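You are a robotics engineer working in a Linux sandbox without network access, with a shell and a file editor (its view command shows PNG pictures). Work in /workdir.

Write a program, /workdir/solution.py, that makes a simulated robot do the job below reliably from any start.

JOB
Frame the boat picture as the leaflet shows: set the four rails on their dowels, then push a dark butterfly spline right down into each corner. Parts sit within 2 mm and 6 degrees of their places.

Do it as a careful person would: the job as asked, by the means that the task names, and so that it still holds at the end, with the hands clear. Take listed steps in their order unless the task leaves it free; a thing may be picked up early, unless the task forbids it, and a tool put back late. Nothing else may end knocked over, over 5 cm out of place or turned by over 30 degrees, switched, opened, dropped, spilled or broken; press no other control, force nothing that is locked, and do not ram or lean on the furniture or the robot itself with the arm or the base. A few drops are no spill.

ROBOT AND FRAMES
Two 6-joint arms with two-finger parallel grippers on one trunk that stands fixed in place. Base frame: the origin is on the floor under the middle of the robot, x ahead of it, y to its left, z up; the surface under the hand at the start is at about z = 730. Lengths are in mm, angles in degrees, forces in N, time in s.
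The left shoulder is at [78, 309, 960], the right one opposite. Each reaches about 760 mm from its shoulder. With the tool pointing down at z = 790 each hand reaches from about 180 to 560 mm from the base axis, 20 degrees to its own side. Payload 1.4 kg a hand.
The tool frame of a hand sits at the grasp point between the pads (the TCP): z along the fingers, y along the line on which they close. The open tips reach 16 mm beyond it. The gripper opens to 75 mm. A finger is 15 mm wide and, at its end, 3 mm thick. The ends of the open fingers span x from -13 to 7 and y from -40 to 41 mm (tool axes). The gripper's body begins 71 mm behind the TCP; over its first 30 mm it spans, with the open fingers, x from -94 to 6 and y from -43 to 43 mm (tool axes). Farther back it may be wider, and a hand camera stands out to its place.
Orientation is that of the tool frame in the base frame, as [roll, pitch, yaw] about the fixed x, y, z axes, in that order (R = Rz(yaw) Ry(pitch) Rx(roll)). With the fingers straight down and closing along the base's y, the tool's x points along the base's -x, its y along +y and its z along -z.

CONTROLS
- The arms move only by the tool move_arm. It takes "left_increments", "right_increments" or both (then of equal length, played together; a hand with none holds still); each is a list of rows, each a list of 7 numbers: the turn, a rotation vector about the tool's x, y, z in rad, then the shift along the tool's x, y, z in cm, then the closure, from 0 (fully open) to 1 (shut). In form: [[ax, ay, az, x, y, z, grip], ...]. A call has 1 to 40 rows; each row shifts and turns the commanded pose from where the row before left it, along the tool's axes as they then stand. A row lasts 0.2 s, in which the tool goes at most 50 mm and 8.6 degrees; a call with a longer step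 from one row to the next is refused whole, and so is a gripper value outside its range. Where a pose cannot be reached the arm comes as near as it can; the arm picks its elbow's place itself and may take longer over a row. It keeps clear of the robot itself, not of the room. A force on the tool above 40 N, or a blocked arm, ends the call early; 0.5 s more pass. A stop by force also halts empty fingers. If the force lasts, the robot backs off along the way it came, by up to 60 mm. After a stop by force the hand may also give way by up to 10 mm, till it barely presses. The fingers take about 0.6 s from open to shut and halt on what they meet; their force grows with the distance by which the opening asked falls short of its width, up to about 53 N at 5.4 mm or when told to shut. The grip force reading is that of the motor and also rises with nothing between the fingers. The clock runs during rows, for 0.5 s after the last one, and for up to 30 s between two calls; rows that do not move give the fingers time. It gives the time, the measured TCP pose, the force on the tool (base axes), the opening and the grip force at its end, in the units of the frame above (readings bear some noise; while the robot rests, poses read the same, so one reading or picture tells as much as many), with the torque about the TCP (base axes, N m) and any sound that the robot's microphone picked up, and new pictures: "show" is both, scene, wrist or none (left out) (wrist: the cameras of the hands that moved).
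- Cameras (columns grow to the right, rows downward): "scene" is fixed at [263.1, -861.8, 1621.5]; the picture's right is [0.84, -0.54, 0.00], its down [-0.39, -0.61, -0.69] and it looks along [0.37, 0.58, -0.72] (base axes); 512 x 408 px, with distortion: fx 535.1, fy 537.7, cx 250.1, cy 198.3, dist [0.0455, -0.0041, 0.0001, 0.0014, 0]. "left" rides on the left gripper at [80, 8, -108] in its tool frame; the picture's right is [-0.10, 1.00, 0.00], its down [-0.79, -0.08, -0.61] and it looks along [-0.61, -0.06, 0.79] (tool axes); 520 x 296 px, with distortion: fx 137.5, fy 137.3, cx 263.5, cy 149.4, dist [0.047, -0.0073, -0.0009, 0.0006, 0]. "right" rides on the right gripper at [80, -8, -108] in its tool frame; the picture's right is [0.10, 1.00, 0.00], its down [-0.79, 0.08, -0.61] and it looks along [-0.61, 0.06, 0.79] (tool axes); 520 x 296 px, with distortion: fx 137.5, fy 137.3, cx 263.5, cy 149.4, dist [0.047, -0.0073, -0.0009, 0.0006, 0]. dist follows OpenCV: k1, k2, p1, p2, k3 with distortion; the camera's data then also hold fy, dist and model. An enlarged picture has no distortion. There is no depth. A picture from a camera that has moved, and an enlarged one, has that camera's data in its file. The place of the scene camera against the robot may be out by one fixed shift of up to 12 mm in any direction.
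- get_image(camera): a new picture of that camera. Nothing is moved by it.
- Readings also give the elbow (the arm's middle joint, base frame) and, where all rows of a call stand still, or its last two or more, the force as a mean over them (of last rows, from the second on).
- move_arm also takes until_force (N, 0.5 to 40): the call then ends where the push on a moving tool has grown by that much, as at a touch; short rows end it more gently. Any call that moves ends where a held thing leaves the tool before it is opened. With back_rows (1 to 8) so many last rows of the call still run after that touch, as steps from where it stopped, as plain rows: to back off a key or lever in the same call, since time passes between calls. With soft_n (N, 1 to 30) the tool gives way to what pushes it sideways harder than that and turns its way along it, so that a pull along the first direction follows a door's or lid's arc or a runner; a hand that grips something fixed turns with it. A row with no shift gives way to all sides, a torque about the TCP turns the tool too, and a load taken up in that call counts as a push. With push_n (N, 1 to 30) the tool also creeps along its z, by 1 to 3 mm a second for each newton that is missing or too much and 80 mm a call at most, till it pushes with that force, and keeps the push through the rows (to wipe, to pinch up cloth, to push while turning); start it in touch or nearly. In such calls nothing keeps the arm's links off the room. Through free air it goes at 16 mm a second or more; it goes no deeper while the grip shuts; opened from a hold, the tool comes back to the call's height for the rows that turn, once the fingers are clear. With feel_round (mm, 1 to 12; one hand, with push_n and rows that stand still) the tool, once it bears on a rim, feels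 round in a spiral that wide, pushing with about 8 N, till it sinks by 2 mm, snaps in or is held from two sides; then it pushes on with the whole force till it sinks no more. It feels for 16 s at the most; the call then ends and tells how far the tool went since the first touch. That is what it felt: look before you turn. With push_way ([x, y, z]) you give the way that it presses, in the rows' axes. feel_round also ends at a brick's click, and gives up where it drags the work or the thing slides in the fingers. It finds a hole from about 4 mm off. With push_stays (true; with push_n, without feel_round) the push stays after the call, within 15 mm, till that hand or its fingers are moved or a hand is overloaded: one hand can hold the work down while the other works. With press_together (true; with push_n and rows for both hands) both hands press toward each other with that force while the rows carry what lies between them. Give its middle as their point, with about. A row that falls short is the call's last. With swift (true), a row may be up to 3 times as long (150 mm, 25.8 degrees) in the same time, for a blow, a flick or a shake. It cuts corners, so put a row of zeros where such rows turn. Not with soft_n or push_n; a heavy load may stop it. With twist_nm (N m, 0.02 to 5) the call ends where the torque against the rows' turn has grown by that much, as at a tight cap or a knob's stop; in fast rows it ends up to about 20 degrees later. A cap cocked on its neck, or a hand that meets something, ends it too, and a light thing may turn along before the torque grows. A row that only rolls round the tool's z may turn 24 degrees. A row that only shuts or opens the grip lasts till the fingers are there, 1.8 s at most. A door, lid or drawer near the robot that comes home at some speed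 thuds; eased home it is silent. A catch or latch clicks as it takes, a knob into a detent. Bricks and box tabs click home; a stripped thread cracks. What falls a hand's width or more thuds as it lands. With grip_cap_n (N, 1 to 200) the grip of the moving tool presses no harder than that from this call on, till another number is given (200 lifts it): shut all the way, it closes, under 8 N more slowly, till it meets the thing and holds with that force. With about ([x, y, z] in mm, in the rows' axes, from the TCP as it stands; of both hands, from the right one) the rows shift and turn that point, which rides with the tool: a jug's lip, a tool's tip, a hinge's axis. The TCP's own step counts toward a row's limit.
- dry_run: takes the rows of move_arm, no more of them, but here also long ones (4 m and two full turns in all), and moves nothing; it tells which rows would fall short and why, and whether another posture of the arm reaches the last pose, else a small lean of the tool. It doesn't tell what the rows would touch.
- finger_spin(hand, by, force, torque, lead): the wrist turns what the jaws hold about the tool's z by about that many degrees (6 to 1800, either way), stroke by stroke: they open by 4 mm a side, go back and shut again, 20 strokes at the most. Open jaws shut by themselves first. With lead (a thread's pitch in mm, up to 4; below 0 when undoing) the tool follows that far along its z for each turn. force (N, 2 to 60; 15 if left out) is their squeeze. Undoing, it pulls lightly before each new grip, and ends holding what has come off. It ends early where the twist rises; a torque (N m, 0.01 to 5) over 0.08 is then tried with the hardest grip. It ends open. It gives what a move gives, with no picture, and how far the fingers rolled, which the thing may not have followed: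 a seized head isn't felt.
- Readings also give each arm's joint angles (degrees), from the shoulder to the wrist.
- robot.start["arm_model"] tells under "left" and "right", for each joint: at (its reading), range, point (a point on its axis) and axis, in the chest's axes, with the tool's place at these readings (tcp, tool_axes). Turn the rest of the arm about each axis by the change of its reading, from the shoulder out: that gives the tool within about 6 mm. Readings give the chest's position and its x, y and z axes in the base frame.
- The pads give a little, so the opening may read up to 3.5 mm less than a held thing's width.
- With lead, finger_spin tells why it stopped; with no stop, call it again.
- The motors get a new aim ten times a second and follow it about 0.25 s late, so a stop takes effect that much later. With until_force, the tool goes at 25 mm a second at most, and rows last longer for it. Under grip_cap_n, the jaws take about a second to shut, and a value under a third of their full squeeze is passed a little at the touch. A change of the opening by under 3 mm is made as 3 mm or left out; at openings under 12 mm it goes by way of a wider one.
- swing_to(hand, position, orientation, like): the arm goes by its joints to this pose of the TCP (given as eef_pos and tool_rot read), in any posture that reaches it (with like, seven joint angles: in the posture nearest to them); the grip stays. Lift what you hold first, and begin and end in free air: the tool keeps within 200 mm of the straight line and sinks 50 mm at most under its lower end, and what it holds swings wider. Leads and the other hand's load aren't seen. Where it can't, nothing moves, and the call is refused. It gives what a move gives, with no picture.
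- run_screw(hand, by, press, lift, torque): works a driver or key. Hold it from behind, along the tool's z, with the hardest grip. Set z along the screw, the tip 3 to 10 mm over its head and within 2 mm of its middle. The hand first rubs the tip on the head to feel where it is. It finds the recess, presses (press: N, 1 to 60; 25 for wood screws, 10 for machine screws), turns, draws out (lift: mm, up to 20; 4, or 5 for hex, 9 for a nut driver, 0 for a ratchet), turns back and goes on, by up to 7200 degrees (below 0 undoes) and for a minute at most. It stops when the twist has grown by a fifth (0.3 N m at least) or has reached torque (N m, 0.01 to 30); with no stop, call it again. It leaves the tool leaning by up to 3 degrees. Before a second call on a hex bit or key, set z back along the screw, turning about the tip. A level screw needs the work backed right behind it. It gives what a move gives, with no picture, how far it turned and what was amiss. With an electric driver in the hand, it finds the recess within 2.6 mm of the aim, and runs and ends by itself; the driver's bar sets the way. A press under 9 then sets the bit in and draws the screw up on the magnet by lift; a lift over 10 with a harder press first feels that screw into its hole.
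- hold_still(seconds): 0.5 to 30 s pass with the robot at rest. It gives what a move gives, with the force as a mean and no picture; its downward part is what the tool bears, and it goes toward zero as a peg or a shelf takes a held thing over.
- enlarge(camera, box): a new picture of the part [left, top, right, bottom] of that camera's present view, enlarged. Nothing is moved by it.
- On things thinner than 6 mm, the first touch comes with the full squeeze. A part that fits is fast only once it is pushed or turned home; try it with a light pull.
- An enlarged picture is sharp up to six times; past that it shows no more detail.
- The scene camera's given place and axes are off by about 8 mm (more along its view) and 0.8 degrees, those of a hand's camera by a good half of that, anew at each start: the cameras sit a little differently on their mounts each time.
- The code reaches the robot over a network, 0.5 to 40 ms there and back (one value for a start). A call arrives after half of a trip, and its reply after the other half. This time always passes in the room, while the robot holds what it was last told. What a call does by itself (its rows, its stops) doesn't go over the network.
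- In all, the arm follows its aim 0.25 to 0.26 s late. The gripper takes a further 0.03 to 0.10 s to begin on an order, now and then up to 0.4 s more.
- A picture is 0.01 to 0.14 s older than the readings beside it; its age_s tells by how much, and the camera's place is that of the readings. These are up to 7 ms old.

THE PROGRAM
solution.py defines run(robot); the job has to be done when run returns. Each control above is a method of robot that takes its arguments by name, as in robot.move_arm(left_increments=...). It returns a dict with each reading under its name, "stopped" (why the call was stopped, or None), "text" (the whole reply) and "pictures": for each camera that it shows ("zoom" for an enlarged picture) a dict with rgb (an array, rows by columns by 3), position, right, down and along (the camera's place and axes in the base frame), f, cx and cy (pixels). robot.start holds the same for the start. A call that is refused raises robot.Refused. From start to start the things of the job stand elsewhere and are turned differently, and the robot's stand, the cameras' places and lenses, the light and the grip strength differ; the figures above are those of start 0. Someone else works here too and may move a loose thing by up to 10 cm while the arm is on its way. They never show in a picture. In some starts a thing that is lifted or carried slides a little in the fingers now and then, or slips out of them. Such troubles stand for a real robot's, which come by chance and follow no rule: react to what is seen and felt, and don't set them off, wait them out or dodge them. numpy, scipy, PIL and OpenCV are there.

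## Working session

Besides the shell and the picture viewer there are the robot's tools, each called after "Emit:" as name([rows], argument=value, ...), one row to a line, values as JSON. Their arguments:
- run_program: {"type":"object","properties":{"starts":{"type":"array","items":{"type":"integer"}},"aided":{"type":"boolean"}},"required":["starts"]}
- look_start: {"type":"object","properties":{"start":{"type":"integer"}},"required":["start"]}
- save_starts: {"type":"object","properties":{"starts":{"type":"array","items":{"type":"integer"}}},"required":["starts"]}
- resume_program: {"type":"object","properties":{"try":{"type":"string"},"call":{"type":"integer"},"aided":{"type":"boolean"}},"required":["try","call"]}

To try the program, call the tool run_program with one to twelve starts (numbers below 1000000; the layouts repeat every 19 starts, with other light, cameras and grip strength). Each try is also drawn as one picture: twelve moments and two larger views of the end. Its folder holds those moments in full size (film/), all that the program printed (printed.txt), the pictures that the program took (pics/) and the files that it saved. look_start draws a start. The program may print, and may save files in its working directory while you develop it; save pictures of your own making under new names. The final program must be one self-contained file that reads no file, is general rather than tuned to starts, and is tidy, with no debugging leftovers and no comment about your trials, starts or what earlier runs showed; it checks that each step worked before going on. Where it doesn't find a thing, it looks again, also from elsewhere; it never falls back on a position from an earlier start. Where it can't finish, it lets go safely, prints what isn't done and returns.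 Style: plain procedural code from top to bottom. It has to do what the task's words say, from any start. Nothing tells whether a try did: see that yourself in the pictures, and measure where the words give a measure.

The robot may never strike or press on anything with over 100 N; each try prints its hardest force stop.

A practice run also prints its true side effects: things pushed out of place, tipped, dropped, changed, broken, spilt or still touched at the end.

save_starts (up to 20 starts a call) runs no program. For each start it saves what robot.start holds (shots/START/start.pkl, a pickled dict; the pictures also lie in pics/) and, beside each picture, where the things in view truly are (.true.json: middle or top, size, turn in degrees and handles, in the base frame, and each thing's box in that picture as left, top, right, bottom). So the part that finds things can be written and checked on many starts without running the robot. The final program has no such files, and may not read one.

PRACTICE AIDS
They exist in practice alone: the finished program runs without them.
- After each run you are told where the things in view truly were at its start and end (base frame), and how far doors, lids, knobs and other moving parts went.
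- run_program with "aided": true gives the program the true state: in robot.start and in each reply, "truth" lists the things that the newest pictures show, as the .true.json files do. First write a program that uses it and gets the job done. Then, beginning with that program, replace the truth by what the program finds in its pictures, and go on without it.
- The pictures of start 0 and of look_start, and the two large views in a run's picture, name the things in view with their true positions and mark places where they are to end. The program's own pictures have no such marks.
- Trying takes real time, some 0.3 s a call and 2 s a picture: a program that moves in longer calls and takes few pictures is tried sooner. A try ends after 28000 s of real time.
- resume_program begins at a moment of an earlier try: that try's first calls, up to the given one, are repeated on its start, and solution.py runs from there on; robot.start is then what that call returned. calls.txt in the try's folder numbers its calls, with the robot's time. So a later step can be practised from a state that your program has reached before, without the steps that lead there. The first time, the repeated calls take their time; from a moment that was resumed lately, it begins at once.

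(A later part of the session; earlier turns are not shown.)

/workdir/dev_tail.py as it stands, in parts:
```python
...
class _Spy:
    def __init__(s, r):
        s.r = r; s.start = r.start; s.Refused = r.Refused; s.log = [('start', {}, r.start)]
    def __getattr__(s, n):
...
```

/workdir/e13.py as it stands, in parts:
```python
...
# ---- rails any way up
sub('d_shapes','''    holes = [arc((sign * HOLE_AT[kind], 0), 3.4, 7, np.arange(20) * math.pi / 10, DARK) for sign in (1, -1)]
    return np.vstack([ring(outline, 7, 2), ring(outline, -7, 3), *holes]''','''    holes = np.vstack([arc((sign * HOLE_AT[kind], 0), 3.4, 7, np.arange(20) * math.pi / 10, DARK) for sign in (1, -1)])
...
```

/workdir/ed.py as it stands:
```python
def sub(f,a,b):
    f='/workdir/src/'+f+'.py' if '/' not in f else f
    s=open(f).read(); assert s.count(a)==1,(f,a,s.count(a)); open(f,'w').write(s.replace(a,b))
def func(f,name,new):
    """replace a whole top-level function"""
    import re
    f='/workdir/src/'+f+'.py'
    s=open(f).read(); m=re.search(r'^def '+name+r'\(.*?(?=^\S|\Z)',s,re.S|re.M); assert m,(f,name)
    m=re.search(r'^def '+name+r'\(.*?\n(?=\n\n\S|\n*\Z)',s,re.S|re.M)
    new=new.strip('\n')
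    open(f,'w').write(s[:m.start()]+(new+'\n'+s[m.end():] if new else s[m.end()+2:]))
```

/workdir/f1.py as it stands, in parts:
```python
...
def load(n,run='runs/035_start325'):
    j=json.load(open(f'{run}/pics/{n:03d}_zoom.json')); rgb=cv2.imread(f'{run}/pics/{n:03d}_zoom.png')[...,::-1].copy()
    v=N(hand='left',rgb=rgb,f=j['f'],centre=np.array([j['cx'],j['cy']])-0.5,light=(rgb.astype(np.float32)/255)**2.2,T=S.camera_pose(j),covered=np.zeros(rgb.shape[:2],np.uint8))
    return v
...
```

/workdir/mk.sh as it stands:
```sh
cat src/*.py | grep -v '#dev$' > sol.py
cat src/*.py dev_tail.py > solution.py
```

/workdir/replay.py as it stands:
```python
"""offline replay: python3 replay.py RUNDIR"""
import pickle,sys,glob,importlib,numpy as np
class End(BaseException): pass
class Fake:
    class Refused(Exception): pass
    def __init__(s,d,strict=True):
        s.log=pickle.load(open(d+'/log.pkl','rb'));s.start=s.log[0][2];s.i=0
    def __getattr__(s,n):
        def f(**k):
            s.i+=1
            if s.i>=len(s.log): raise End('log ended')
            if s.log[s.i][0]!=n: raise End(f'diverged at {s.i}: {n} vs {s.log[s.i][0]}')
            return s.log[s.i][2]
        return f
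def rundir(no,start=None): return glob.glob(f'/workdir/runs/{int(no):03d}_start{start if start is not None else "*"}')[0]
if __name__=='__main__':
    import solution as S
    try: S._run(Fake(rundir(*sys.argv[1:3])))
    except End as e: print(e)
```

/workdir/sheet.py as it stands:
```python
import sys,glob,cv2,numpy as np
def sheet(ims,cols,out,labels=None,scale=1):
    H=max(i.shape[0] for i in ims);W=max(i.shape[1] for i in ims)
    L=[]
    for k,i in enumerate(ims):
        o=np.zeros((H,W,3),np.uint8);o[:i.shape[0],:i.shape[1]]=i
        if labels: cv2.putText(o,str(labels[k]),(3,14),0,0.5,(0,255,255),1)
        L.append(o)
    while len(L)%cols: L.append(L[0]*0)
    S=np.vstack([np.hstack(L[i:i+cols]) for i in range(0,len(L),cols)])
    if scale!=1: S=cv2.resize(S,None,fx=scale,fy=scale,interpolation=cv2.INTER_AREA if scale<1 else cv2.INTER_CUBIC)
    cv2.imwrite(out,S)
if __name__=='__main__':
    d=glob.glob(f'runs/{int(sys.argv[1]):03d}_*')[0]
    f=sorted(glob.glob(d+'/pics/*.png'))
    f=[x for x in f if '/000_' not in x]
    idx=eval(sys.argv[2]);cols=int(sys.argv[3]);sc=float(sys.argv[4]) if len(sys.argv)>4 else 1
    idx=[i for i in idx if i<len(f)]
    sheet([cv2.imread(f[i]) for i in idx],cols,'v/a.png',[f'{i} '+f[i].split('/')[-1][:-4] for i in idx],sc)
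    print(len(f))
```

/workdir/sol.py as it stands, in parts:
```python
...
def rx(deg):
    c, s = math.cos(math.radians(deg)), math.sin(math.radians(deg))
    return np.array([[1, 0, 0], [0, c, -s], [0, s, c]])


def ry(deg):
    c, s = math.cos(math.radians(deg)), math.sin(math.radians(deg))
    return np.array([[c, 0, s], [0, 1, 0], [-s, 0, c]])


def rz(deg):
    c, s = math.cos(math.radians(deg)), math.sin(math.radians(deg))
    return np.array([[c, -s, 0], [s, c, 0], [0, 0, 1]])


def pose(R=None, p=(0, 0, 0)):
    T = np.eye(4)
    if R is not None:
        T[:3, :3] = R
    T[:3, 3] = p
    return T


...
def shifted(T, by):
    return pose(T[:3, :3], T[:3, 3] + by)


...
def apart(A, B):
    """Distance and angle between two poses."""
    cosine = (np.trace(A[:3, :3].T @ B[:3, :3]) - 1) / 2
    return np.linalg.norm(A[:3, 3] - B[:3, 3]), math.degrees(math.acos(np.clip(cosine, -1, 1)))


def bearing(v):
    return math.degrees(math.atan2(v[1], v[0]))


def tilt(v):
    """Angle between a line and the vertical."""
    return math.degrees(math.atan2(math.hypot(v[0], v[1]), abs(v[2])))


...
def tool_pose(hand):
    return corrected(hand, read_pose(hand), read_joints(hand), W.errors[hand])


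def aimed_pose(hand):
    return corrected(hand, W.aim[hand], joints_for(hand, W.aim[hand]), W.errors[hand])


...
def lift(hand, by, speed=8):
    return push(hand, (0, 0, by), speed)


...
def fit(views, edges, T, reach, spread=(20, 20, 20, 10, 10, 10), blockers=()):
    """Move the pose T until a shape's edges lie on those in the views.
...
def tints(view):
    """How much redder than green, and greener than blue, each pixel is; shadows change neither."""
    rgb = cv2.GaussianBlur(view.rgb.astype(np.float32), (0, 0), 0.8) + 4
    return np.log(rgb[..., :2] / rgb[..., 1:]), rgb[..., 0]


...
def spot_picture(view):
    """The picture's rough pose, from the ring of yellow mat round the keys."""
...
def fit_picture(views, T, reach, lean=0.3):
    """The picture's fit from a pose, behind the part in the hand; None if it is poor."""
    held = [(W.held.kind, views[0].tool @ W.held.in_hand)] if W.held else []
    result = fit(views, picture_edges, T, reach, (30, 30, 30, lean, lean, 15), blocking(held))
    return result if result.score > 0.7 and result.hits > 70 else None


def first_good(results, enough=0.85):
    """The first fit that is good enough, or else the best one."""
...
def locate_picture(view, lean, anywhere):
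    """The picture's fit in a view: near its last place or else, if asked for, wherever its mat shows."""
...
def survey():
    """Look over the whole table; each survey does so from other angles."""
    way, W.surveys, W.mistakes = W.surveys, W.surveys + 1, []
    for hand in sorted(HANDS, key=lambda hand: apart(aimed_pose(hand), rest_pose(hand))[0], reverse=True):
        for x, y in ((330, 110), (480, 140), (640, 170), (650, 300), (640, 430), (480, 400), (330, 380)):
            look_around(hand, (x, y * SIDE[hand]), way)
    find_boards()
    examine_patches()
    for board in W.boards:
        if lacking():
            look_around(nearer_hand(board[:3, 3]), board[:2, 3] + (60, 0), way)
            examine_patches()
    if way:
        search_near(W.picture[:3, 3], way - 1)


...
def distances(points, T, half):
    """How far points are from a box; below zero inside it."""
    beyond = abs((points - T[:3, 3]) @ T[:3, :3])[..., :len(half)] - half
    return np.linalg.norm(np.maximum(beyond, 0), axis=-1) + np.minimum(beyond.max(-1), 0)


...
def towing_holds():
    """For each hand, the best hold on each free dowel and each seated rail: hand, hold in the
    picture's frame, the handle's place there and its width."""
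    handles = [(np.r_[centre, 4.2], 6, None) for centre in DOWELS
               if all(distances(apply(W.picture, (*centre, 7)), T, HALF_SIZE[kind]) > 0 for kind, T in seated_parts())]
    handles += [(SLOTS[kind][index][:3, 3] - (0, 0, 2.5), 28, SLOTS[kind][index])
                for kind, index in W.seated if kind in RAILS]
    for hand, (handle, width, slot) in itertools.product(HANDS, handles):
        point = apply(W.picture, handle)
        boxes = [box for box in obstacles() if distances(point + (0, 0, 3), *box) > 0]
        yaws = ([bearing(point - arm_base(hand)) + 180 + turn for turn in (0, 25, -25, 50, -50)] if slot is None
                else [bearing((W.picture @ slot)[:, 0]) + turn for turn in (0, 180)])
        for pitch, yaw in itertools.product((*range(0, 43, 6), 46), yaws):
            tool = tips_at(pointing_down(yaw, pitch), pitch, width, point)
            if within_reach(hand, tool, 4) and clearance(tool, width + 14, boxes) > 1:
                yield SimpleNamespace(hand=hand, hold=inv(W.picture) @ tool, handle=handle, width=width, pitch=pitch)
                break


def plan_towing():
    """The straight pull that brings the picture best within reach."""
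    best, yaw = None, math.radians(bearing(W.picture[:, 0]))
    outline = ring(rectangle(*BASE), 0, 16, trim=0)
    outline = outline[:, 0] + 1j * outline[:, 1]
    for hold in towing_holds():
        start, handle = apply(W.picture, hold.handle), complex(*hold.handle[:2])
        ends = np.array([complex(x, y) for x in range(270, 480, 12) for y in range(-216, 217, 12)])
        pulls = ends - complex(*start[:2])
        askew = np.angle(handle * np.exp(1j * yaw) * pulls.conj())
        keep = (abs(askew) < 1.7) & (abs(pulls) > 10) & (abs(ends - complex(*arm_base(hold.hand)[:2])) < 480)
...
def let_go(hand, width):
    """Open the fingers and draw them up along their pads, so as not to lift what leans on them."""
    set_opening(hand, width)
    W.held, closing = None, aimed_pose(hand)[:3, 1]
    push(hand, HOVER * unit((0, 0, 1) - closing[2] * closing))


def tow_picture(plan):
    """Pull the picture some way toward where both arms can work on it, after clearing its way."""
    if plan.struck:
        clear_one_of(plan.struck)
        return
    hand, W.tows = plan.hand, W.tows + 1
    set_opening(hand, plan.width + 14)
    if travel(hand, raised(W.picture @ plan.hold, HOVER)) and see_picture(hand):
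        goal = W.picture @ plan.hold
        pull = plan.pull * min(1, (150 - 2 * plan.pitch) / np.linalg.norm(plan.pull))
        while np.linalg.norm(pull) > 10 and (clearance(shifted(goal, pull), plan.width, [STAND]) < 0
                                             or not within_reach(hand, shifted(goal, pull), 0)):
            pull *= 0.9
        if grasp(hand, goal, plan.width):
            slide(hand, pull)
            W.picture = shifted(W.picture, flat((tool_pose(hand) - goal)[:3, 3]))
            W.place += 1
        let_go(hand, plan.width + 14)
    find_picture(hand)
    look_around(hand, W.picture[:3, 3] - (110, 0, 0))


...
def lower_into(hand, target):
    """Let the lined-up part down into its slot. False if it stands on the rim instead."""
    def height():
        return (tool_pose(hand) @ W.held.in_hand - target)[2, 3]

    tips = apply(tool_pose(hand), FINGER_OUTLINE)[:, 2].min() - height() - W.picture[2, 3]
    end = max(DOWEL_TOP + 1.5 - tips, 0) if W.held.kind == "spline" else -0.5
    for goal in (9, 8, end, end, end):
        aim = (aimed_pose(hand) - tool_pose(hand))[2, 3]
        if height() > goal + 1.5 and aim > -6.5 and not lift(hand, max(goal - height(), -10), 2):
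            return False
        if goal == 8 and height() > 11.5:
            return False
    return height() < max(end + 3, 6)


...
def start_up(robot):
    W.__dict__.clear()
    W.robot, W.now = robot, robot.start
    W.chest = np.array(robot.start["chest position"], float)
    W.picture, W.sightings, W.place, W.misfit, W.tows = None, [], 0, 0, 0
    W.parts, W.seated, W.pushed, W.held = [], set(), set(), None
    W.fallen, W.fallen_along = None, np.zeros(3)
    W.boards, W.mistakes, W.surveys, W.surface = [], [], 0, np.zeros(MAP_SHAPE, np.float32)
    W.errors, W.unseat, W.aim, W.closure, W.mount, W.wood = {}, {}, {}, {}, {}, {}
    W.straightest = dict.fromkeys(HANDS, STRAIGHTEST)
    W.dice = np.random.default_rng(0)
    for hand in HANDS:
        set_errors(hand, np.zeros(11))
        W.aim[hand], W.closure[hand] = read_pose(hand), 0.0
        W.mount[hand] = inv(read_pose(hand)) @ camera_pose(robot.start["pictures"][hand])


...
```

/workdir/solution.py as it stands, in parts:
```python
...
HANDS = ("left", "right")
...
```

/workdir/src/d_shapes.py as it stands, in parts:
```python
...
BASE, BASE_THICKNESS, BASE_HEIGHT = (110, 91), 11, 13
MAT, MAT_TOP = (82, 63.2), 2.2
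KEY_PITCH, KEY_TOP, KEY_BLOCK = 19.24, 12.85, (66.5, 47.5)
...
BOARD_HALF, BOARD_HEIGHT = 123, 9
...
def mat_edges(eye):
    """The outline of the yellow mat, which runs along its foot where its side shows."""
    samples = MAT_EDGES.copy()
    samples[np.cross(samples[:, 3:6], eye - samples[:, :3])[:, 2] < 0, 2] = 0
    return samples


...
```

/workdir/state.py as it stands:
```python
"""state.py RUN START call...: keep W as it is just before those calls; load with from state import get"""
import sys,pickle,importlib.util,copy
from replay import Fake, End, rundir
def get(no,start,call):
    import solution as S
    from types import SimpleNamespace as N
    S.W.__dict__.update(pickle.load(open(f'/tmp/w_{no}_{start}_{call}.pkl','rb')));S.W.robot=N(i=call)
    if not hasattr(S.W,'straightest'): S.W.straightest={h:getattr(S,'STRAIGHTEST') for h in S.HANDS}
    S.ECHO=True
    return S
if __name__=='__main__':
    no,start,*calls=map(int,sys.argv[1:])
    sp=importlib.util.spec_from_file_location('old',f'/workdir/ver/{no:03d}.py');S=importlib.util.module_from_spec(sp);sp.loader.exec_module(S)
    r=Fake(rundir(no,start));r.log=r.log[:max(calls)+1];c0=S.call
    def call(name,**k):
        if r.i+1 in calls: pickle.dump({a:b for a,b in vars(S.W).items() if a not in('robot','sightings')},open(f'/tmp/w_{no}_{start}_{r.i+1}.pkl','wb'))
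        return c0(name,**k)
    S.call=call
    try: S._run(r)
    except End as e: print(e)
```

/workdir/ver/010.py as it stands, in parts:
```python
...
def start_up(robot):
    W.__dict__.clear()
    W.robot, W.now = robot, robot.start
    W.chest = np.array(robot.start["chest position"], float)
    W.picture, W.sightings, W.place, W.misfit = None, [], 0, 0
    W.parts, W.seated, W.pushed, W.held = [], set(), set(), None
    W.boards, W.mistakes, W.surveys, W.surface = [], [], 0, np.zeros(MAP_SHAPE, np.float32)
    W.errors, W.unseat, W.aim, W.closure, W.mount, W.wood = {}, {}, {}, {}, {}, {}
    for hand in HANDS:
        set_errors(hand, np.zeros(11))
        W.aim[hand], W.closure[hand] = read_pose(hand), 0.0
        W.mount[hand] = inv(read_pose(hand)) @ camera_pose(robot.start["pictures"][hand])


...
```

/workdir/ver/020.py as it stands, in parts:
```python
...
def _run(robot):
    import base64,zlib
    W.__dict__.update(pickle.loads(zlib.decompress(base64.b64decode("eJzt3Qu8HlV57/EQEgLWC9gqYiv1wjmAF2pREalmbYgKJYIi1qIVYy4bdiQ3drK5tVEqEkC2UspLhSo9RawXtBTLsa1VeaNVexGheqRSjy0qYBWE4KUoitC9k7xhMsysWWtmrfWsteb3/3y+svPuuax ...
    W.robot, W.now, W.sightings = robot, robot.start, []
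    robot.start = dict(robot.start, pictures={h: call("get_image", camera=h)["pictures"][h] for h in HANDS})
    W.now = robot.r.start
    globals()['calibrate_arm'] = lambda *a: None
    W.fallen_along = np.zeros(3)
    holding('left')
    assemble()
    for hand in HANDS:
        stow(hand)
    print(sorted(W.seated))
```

```bash
cd /workdir && python - <<'EOF'
from ed import *
sub('d_shapes','MAT, MAT_TOP = (82, 63.2), 2.2','MAT, MAT_FOOT, MAT_TOP = (82, 63.2), 1.0, 2.2')
sub('d_shapes','[:, 2] < 0, 2] = 0\n','[:, 2] < 0, 2] = MAT_FOOT\n')
EOF
sh mk.sh; python f1.py 84; cat > f4.py <<'EOF'
"""old against new fits of the picture"""
import pickle,glob,numpy as np,solution as S
from types import SimpleNamespace as N
W=S.W;W.robot=N(i=0)
def lit(v): v.light=(v.rgb.astype(np.float32)/255)**2.2; return v
rows=[]
for f in sorted(glob.glob('/tmp/fp_*.pkl')):
    for c in pickle.load(open(f,'rb')):
        W.held,W.seated=c.held,c.seated
        r=S.fit_picture([lit(v) for v in c.views],c.T,c.reach,c.lean)
        if bool(r)!=bool(c.res): print(f,c.call,'old',c.res and c.res.score,'new',r and r.score)
        if r and c.res:
            rows.append((S.tilt(c.views[0].T[:3,3]-c.T[:3,3]),bool(c.held),c.res.score,r.score,*S.apart(r.T,c.res.T)))
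R=np.array(rows,float)
np.set_printoptions(precision=3)
for lo,hi in ((0,20),(20,35),(35,50),(50,60),(60,90)):
  for h in (0,1):
    m=(R[:,0]>=lo)&(R[:,0]<hi)&(R[:,1]==h)
    if m.any(): print(lo,hi,h,m.sum(),'old',R[m,2].mean().round(3),R[m,2].min().round(3),'new',R[m,3].mean().round(3),R[m,3].min().round(3),'shift',R[m,4].mean().round(2),R[m,4].max().round(2))
EOF
python f4.py
```

```text
155 0.9139240506329114 722 [744.1  58.  755.9] 86.53956736801511 3.463016109584697 [534.1 -66.6 828.7] 415.4
163 0.9025316455696203 713 [742.7  61.6 755.8] 86.92005384632053 3.4383442275169425 [534.6 -61.5 827.2] 413.6
171 0.910126582278481 719 [742.9  61.  755.7] 86.87374188297676 3.4209183562299494 [534.2 -61.1 827.7] 415.8
/tmp/fp_36_325.pkl 431 old None new 0.7038834951456311
0 20 0 134 old 0.915 0.8 new 0.915 0.8 shift 0.0 0.02
0 20 1 232 old 0.87 0.729 new 0.87 0.729 shift 0.0 0.0
20 35 0 117 old 0.907 0.765 new 0.908 0.768 shift 0.03 0.24
20 35 1 51 old 0.874 0.772 new 0.877 0.772 shift 0.02 0.5
35 50 0 365 old 0.923 0.754 new 0.923 0.754 shift 0.01 0.31
35 50 1 376 old 0.92 0.758 new 0.919 0.758 shift 0.02 0.56
50 60 0 34 old 0.892 0.807 new 0.897 0.802 shift 0.09 0.48
50 60 1 144 old 0.927 0.867 new 0.927 0.867 shift 0.0 0.02
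60 90 0 51 old 0.856 0.788 new 0.895 0.835 shift 0.05 0.23
```

```bash
cd /workdir && cat > f5.py <<'EOF'
"""basin of the fit in flat views"""
import pickle,glob,numpy as np,solution as S,f1
from types import SimpleNamespace as N
W=S.W;W.robot=N(i=0);W.held=None;W.seated=set()
def lit(v): v.light=(v.rgb.astype(np.float32)/255)**2.2; return v
V=[]
rng=np.random.default_rng(0)
for n,p in ((155,(744.1,58,755.9)),(171,(742.9,61,755.7))):
    v=f1.load(n);best=None
    for k in range(40):
        r=S.fit([v],S.picture_edges,S.pose(S.rz(86.5),np.array(p)+rng.uniform(-5,5,3)),12,(30,30,30,8,8,15))
        if best is None or r.score>best.score: best=r
    V.append((n,v,best.T))
for f in sorted(glob.glob('/tmp/fp_*.pkl')):
    for c in pickle.load(open(f,'rb')):
        if not c.seated and not c.held and c.res and c.lean<1 and S.tilt(c.views[0].T[:3,3]-c.T[:3,3])>58: V.append((f[8:-4]+f' {c.call}',lit(c.views[0]),c.res.T))
for name,v,T in V:
    out=[]
    for size in (4,8,14):
        ok=bad=0
        for k in range(20):
            W.picture=T@S.pose(S.rz(rng.normal(0,size/6))@S.rx(rng.normal(0,.4))@S.ry(rng.normal(0,.4)),rng.uniform(-size,size,3)*(1,1,.6))
            r=S.locate_picture(v,0.3,False)
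            if r: 
                d=S.apart(r.T,T)[0]; ok+=d<2; bad+=d>=2
        out.append((int(ok),int(bad)))
    print(name,round(S.tilt(v.T[:3,3]-T[:3,3])),out)
EOF
python f5.py
```

```text
155 73 [(20, 0), (17, 0), (12, 0)]
171 73 [(20, 0), (17, 0), (8, 0)]
34_15 94 62 [(20, 0), (15, 0), (2, 0)]
34_300 95 63 [(20, 0), (15, 0), (6, 0)]
36_325 108 66 [(20, 0), (14, 0), (6, 0)]
36_325 127 59 [(20, 0), (14, 0), (6, 0)]
```

```bash
cd /workdir && cat lay.py | head -30; ls shots | tr '\n' ' '; python - <<'EOF'
import json,glob
for s in range(19):
    f=glob.glob(f'/workdir/shots/{s}/pics/*scene.true.json') or glob.glob(f'/workdir/shots/{s}/*scene*true.json')
    if not f: continue
    j=json.load(open(f[0]))
    if s==2: print(json.dumps(j)[:2500])
EOF
```

```text
import json,numpy as np,cv2
from sheet import sheet
def things(s): return json.load(open(f'shots/{s}/pics/000_scene.true.json'))['things']
def canvas(sc=0.42):
    im=np.full((int(720*sc),int(1300*sc),3),255,np.uint8)
    def P(p): return (int((650-p[1])*sc),int((860-p[0])*sc))
    for sy in (300,-300):
        for r in (490,540,600): cv2.circle(im,P((60,sy)),int(r*sc),(200,200,255),1)
    for x in (200,300,400,500,600,700): cv2.line(im,P((x,650)),P((x,-650)),(235,235,235),1)
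    return im,P
def box(im,P,c,size,yaw,col,th=1):
    a=np.radians(yaw);R=np.array([[np.cos(a),-np.sin(a)],[np.sin(a),np.cos(a)]])
    pts=[P(np.array(c[:2])+R@(np.array(k)*np.array(size[:2])/2)) for k in ((1,1),(1,-1),(-1,-1),(-1,1))]
    cv2.polylines(im,[np.array(pts)],True,col,th,cv2.LINE_AA)
if __name__=='__main__':
    ims=[]
    for s in range(19):
        im,P=canvas()
        for t in things(s):
            n=t['name'];col=(0,150,0) if 'board' in n else (0,180,220) if 'picture' in n else (0,0,0) if 'spline' in n else (200,80,0)
            box(im,P,t['centre'],t['size'],t['yaw'],col,2 if t['tilt']>3 else 1)
        ims.append(im)
    sheet(ims[:10],3,'v/a.png',list(range(10)));sheet(ims[10:],3,'v/b.png',list(range(10,19)))
0 1 10 11 12 13 14 15 16 17 18 2 3 4 5 6 7 8 9 {"time_s": 0.0, "things": [{"name": "boat picture", "centre": [714.0, 91.0, 744.0], "size": [220.0, 182.0, 28.0], "yaw": -84.0, "tilt": 0, "foot_top_z": [730.0, 758.0], "box": [152, 114, 241, 189]}, {"name": "long rail", "centre": [694.0, 408.0, 745.0], "size": [218.0, 28.0, 14.0], "yaw": 75.0, "tilt": 17, "foot_top_z": [730.0, 760.0], "box": [46, 159, 122, 178]}, {"name": "short rail", "centre": [569.0, 378.0, 746.0], "size": [180.0, 28.0, 14.0], "yaw": -95.0, "tilt": 0, "foot_top_z": [739.0, 753.0], "box": [61, 204, 128, 217]}, {"name": "butterfly spline", "centre": [499.0, 419.0, 751.0], "size": [22.0, 13.0, 24.0], "yaw": -88.0, "tilt": 0, "foot_top_z": [739.0, 763.0], "box": [75, 233, 85, 240]}, {"name": "butterfly spline", "centre": [482.0, 302.0, 751.0], "size": [22.0, 13.0, 24.0], "yaw": -62.0, "tilt": 0, "foot_top_z": [739.0, 763.0], "box": [119, 233, 130, 243]}, {"name": "long rail", "centre": [646.0, -264.0, 746.0], "size": [218.0, 28.0, 14.0], "yaw": -64.0, "tilt": 0, "foot_top_z": [739.0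, 753.0], "box": [293, 138, 358, 182]}, {"name": "short rail", "centre": [548.0, -194.0, 746.0], "size": [180.0, 28.0, 14.0], "yaw": -88.0, "tilt": 0, "foot_top_z": [739.0, 753.0], "box": [272, 184, 338, 204]}, {"name": "butterfly spline", "centre": [463.0, -168.0, 751.0], "size": [22.0, 13.0, 24.0], "yaw": -51.0, "tilt": 0, "foot_top_z": [739.0, 763.0], "box": [294, 219, 304, 229]}, {"name": "butterfly spline", "centre": [465.0, -217.0, 751.0], "size": [22.0, 13.0, 24.0], "yaw": -75.0, "tilt": 0, "foot_top_z": [739.0, 763.0], "box": [312, 216, 323, 225]}, {"name": "left rail board", "centre": [566.0, 389.0, 734.0], "size": [250.0, 240.0, 9.0], "yaw": -98.0, "tilt": 0, "foot_top_z": [730.0, 739.0], "box": [40, 171, 142, 258]}, {"name": "right rail board", "centre": [560.0, -217.0, 734.0], "size": [250.0, 240.0, 9.0], "yaw": -93.0, "tilt": 0, "foot_top_z": [730.0, 739.0], "box": [263, 147, 362, 235]}]}
```

```bash
cd /workdir && python - <<'EOF'
import json,glob,numpy as np
for s in range(19):
    j=json.load(open(f'/workdir/shots/{s}/pics/000_scene.true.json'))['things']
    print(s,[ (t['centre'][:2],t['yaw']) for t in j if 'picture' in t['name']], 'rails x',[t['centre'][0] for t in j if t['name'].endswith('rail')])
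EOF
python lay.py; grep -h -c "" /dev/null; for d in runs/02[3-9]_* runs/03[0346]_*; do [ -f $d/notes.txt ] && awk -v d=$d '$2=="tow" {print d, $1,$3,$4}' $d/notes.txt | awk '$4>=36' | head -3; done
```

```text
0 [([614.0, -62.0], -165.0)] rails x [628.0, 553.0, 614.0, 541.0]
1 [([552.0, 42.0], 86.0)] rails x [665.0, 538.0, 661.0, 518.0]
2 [([714.0, 91.0], -84.0)] rails x [694.0, 569.0, 646.0, 548.0]
3 [([535.0, 149.0], -101.0)] rails x [659.0, 512.0, 618.0, 548.0]
4 [([611.0, 89.0], 10.0)] rails x [628.0, 519.0, 625.0, 550.0]
5 [([516.0, 19.0], -90.0)] rails x [646.0, 488.0, 604.0, 529.0]
6 [([579.0, 69.0], 80.0)] rails x [597.0, 493.0, 629.0, 544.0]
7 [([501.0, 116.0], -165.0)] rails x [604.0, 534.0, 628.0, 558.0]
8 [([622.0, 4.0], -38.0)] rails x [615.0, 532.0, 602.0, 512.0]
9 [([610.0, 62.0], -5.0)] rails x [620.0, 547.0, 611.0, 506.0]
10 [([533.0, 29.0], 154.0)] rails x [669.0, 554.0, 655.0, 547.0]
11 [([630.0, 65.0], 17.0)] rails x [668.0, 535.0, 615.0, 531.0]
12 [([612.0, -2.0], -161.0)] rails x [656.0, 581.0, 656.0, 575.0]
13 [([563.0, 27.0], 10.0)] rails x [663.0, 538.0, 617.0, 546.0]
14 [([623.0, 67.0], -163.0)] rails x [659.0, 549.0, 625.0, 525.0]
15 [([634.0, -48.0], 35.0)] rails x [641.0, 575.0, 642.0, 570.0]
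16 [([625.0, 35.0], -16.0)] rails x [648.0, 587.0, 678.0, 554.0]
17 [([552.0, 92.0], -150.0)] rails x [628.0, 557.0, 625.0, 552.0]
18 [([693.0, -18.0], -88.0)] rails x [677.0, 567.0, 654.0, 592.0]
0
runs/023_start59 94 left 36
runs/023_start59 116 right 36
runs/023_start91 91 left 36
runs/023_start94 92 left 36
runs/024_start110 91 left 36
runs/025_start15 169 left 36
runs/025_start18 175 left 42
runs/034_start15 90 left 36
runs/034_start300 91 left 36
runs/036_start325 104 left 42
```

View /workdir/v/a.png

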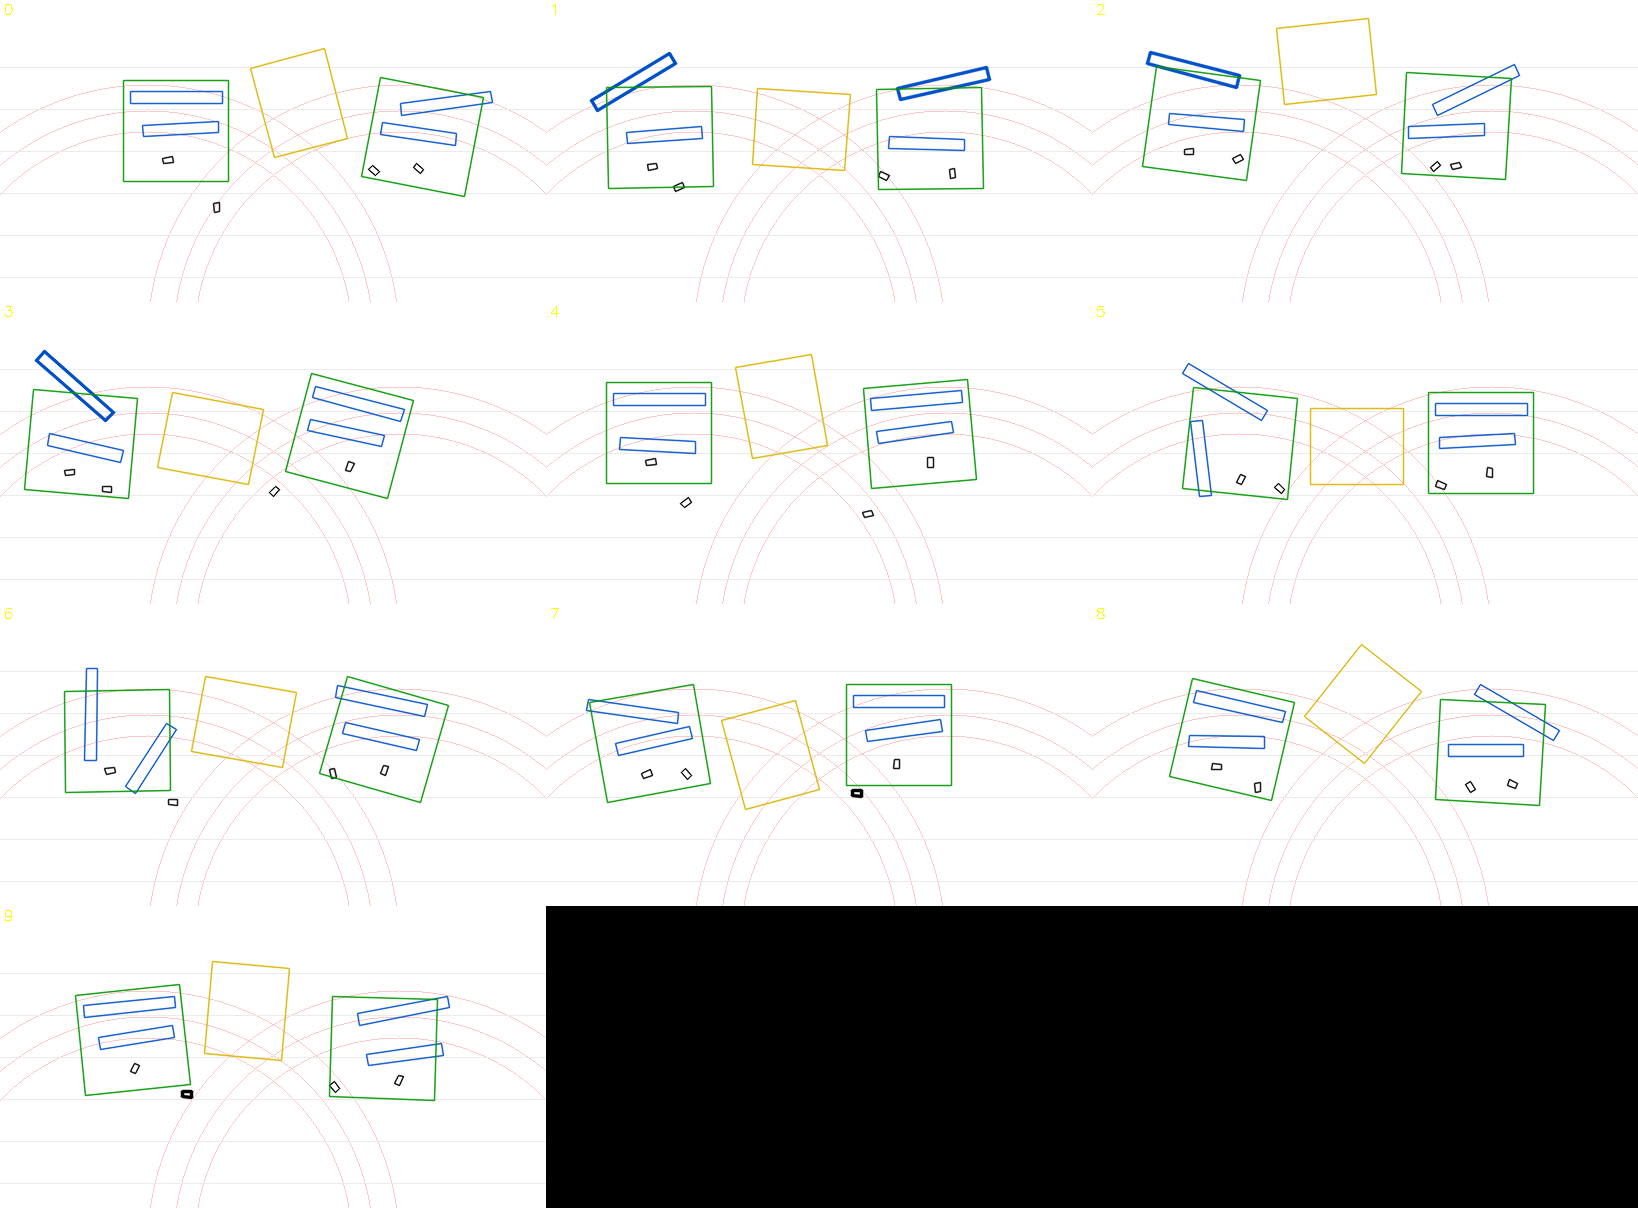

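```bash
cd /workdir && cat > f6.py <<'EOF'
import numpy as np,solution as S,f1
W=S.W
for n,c,yaw in ((96,(714,91),96),(99,(714,91),96),(124,(714,91),96),(140,(660,60),110),(142,(660,60),110),(146,(740,54),84),(148,(740,54),84),(150,(740,54),84),(157,(740,54),84)):
    v=f1.load(n); best=None; rng=np.random.default_rng(0)
    tint,red=S.tints(v); W.wood={'left':np.median(tint[(red>110)&(red<245)&(tint.sum(2)>0.2)],0)}
    g=S.spot_picture(v)
    for k in range(60):
        T=S.pose(S.rz(yaw+rng.uniform(-20,20)),np.r_[c,743.]+rng.uniform(-25,25,3)) if g is None or k%2 else S.shifted(g,rng.uniform(-8,8,3))
        r=S.fit([v],S.picture_edges,T,14,(30,30,30,8,8,15))
        if best is None or r.score>best.score: best=r
        if best.score>.85: break
    print(n,round(best.score,2),best.T[:3,3],round(S.bearing(best.T[:,0])%180),round(S.tilt(best.T[:3,2]),1),'eye',v.T[:3,3])
EOF
python f6.py; python state.py 36 325 105 >/dev/null; cat > f7.py <<'EOF'
import numpy as np
from state import get
S=get(36,325,105);W=S.W;S.ECHO=False
W.parts=[];W.boards=[]
for yaw in (90,70,110,45,0):
    row=[]
    for y in (-100,-50,0,50,100,150):
        far=None
        for x in range(640,820,5):
            W.picture=S.pose(S.rz(yaw),(x,y,743))
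            h=list(S.towing_holds())
            if not h: break
            far=x
        row.append(far)
    print(yaw,row)
EOF
python f7.py
```

```text
96 0.9 [705.7 101.4 728.8] 97 3.0 eye [ 418.2  188.8 1067.1]
99 0.91 [712.5  89.2 745.1] 97 3.2 eye [ 532.   213.2 1055.4]
124 0.91 [714.2  96.1 736.6] 97 2.8 eye [523.9 100.2 834.5]
140 0.91 [654.2  91.6 738.2] 89 3.4 eye [603.3 207.5 976.1]
142 0.88 [650.7  95.6 735.9] 89 3.2 eye [ 521.4  160.6 1056.5]
146 0.77 [739.2  60.  733.9] 88 3.0 eye [472.7 105.9 863.1]
148 0.89 [737.2  57.  732.3] 88 2.8 eye [558.3 171.  960.3]
150 0.88 [732.   59.3 731.2] 88 3.1 eye [ 551.9  148.7 1046.5]
157 0.59 [743.3  46.8 754.8] 87 3.7 eye [477.  -79.4 928.6]
90 [795, 785, 765, 770, 785, 795]
70 [800, 785, 765, 755, 775, 790]
110 [790, 770, 755, 775, 790, 800]
45 [810, 795, 775, 775, 790, 800]
0 [810, 795, 775, 785, 800, 810]
```

```bash
cd /workdir && python - <<'EOF'
from ed import *
func('e_look','locate_picture','''
def locate_picture(view, lean, anywhere):
    """The picture's fit in a view: near its last place or else, if asked for, wherever its mat shows."""
    offsets = np.vstack([(0, 0, 0), *(sign * np.diag((10, 10, 6)) for sign in (1, -1) if not anywhere)])
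    best = W.picture is not None and first_good(
        (fit_picture([view], shifted(W.picture, offset), 10, lean) for offset in offsets), 0.8)
    if anywhere and not (best and best.score > 0.85):
        guess = spot_picture(view)
        best = first_good([best, guess is not None and fit_picture([view], guess, 12, lean)])
    return best if best and best.score > 0.76 and best.hits > 190 else None
''')
EOF
sh mk.sh; python f5.py
```

```text
155 73 [(20, 0), (20, 0), (17, 0)]
171 73 [(20, 0), (20, 0), (16, 0)]
34_15 94 62 [(20, 0), (20, 0), (16, 0)]
34_300 95 63 [(20, 0), (20, 0), (18, 0)]
36_325 108 66 [(20, 0), (20, 0), (12, 0)]
36_325 127 59 [(20, 0), (20, 0), (19, 0)]
```

```bash
cd /workdir && cat > f8.py <<'EOF'
"""false fits of a moved picture"""
import pickle,glob,numpy as np,solution as S,time
from types import SimpleNamespace as N
W=S.W;W.robot=N(i=0)
def lit(v): v.light=(v.rgb.astype(np.float32)/255)**2.2; return v
rng=np.random.default_rng(0);n=ok=0;t=time.time();worst=[]
f0=S.fit
def fit(*a,**k):
    r=f0(*a,**k)
    if S.apart(r.T,truth)[0]>3: worst.append((round(r.score,2),r.hits,len(W.seated),bool(W.held)))
    return r
S.fit=fit
for f in sorted(glob.glob('/tmp/fp_*.pkl')):
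    for c in pickle.load(open(f,'rb')):
        if c.reach!=10 or c.lean>1 or not c.res or rng.random()<.35: continue
        W.held,W.seated=c.held,c.seated;v=lit(c.views[0]);truth=c.res.T
        a=rng.uniform(0,6.28);d=rng.uniform(12,45)
        W.picture=S.shifted(c.res.T,(d*np.cos(a),d*np.sin(a),0))
        r=S.locate_picture(v,0.3,False);n+=1
        if r:
            e=S.apart(r.T,c.res.T)
            if e[0]>1.5: print(f,c.call,'false',round(r.score,2),r.hits,e,len(c.seated),bool(c.held))
            else: ok+=1
print(n,ok,time.time()-t,sorted(worst)[-8:])
EOF
python f8.py
```

```text
244 30 96.78994131088257 [(0.63, 225, 6, False), (0.63, 281, 0, False), (0.63, 384, 8, False), (0.64, 113, 6, False), (0.65, 114, 6, False), (0.65, 121, 7, False), (0.67, 67, 7, False), (0.71, 37, 7, False)]
```

```bash
cd /workdir && python - <<'EOF'
from ed import *
sub('z_run','''W.picture, W.sightings, W.place, W.misfit, W.tows = None, [], 0, 0, 0
''','''W.picture, W.sightings, W.place, W.misfit = None, [], 0, 0
    W.tows, W.missed_tows = 0, 0
''')
sub('h_do','''    hand, W.tows = plan.hand, W.tows + 1
''','''    hand, W.tows, W.missed_tows = plan.hand, W.tows + 1, W.missed_tows + 1
''')
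sub('h_do','''            W.place += 1
        let_go(hand, plan.width + 14)
''','''            W.place, W.missed_tows = W.place + 1, 0
        let_go(hand, plan.width + 14)
''')
sub('g_plan','''    """For each hand, the best hold on each free dowel and each seated rail: hand, hold in the
    picture's frame, the handle's place there and its width."""
''','''    """For each hand, the best hold on each free dowel and each seated rail: hand, hold in the
    picture's frame, the handle's place there and its width. After misses, the hand's turn is varied."""
''')
sub('g_plan','''        for pitch, yaw in itertools.product((*range(0, 43, 6), 46), yaws):
''','''        for pitch, yaw in itertools.product((*range(0, 43, 6), 46), np.roll(yaws, -(W.missed_tows // 2))):
''')
sub('g_plan','''    """The straight pull that brings the picture best within reach."""
''','''    """The straight pull that brings the picture best within reach; after misses, other holds get their chance."""
''')
sub('g_plan','''        for board in W.boards:
            gaps = distances(rims, board, (BOARD_HALF,) * 2).min(2)
''','''        cost += W.dice.uniform(0, 20 * (W.missed_tows // 2))
        for board in W.boards:
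            gaps = distances(rims, board, (BOARD_HALF,) * 2).min(2)
''')
sub('h_do','''        aim = (aimed_pose(hand) - tool_pose(hand))[2, 3]
        if height() > goal + 1.5 and aim > -6.5 and not lift(hand, max(goal - height(), -10), 2):
''','''        bearing_hard = (aimed_pose(hand) - tool_pose(hand))[2, 3] < -6.5 or W.now[hand + "_contact_force"][2] > 27
        if height() > goal + 1.5 and not bearing_hard and not lift(hand, max(goal - height(), -10), 2):
''')
EOF
cat runs/02[4-9]_*/notes.txt runs/03[0346]_*/notes.txt | grep " lower " | python -c "
import sys,re,numpy as np
R=np.array([[float(x) for x in re.findall(r'-?\d+\.\d+',l)] for l in sys.stdin])
print(len(R))
m=R[:,11]>24
print(m.sum());print(R[m][:,[0,1,2,8,11]])
"
```

```text
1621
4
[[ 0.4  0.4 12.8 -6.1 25. ]
 [-2.9  0.6  3.5 -5.8 29.1]
 [-3.3  1.3  1.6 -8.  34.5]
 [-3.3  1.3  1.6 -8.  34.5]]
```

```bash
cd /workdir && sed -i 's/bearing_hard/strained/g' src/h_do.py && python - <<'EOF'
s=open('/workdir/dev_tail.py').read()
if 'get_image' not in s:
    s=s.replace("        s.r = r; s.start = r.start; s.Refused = r.Refused; s.log = [('start', {}, r.start)]",
"""        start = dict(r.start)
        if not all(h in start.get('pictures', {}) for h in HANDS):
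            start = dict(r.hold_still(seconds=0.5)); start['pictures'] = {h: r.get_image(camera=h)['pictures'][h] for h in HANDS}
        s.r = r; s.start = start; s.Refused = r.Refused; s.log = [('start', {}, start)]""")
    open('/workdir/dev_tail.py','w').write(s)
EOF
sh mk.sh && cp solution.py ver/037.py && python lint.py; python -c "import solution"; head -3 runs/035_start325/calls.txt
```

```text
unused top: ['run'] dups: set()
unused in picture_edges {'view'}
unused in finger_edges {'eye', 'coarse'}
undefined x top
undefined y top
undefined z top
undefined sx top
undefined sy top
undefined i top
undefined j top
undefined a top
undefined kind top
undefined yaw top
undefined pitch top
undefined roll top
undefined back top
undefined front top
undefined thickness top
attrs never read {None}
lines 2011 longest 120 over 120: 0
[]
1 2.1 s move_arm
2 4.9 s move_arm
3 6.4 s move_arm
```

Emit:
resume_program(try="035_start325", call=124)

```text
start 325: the program ran to its end; ended at 1215 s after 802 calls; force stops 0; side effects: none; picture: runs/037_start325/film.png
truly, at the start (base frame, mm): boat picture middle [714.0, 91.0, 744.0], turned -84.0 degrees; long rail middle [694.0, 408.0, 745.0], turned 75.0 degrees; short rail middle [569.0, 379.0, 746.0], turned -95.0 degrees; butterfly spline middle [499.0, 419.0, 751.0], turned -88.0 degrees; butterfly spline middle [481.0, 302.0, 751.0], turned -62.0 degrees; long rail middle [647.0, -263.0, 746.0], turned -64.0 degrees; short rail middle [548.0, -194.0, 746.0], turned -88.0 degrees; butterfly spline middle [463.0, -168.0, 751.0], turned -51.0 degrees; butterfly spline middle [465.0, -217.0, 751.0], turned -75.0 degrees; right rail board middle [560.0, -216.0, 734.0], turned -93.0 degrees
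truly, at the end (base frame, mm): boat picture middle [373.0, 35.0, 744.0], turned -81.0 degrees; long rail middle [449.0, 46.0, 751.0], turned 99.0 degrees; short rail middle [358.0, 130.0, 751.0], turned -172.0 degrees; butterfly spline middle [432.0, 138.0, 756.0], turned -36.0 degrees; butterfly spline middle [285.0, 116.0, 756.0], turned -127.0 degrees; long rail middle [296.0, 23.0, 751.0], turned -81.0 degrees; short rail middle [387.0, -60.0, 751.0], turned 9.0 degrees; butterfly spline middle [313.0, -68.0, 756.0], turned -36.0 degrees; butterfly spline middle [460.0, -46.0, 756.0], turned -126.0 degrees; left rail board middle [565.0, 389.0, 734.0], turned -98.0 degrees; right rail board middle [560.0, -216.0, 734.0], turned -93.0 degrees
The picture is framed.
calls 800 cpu 48 t 1214.9
```

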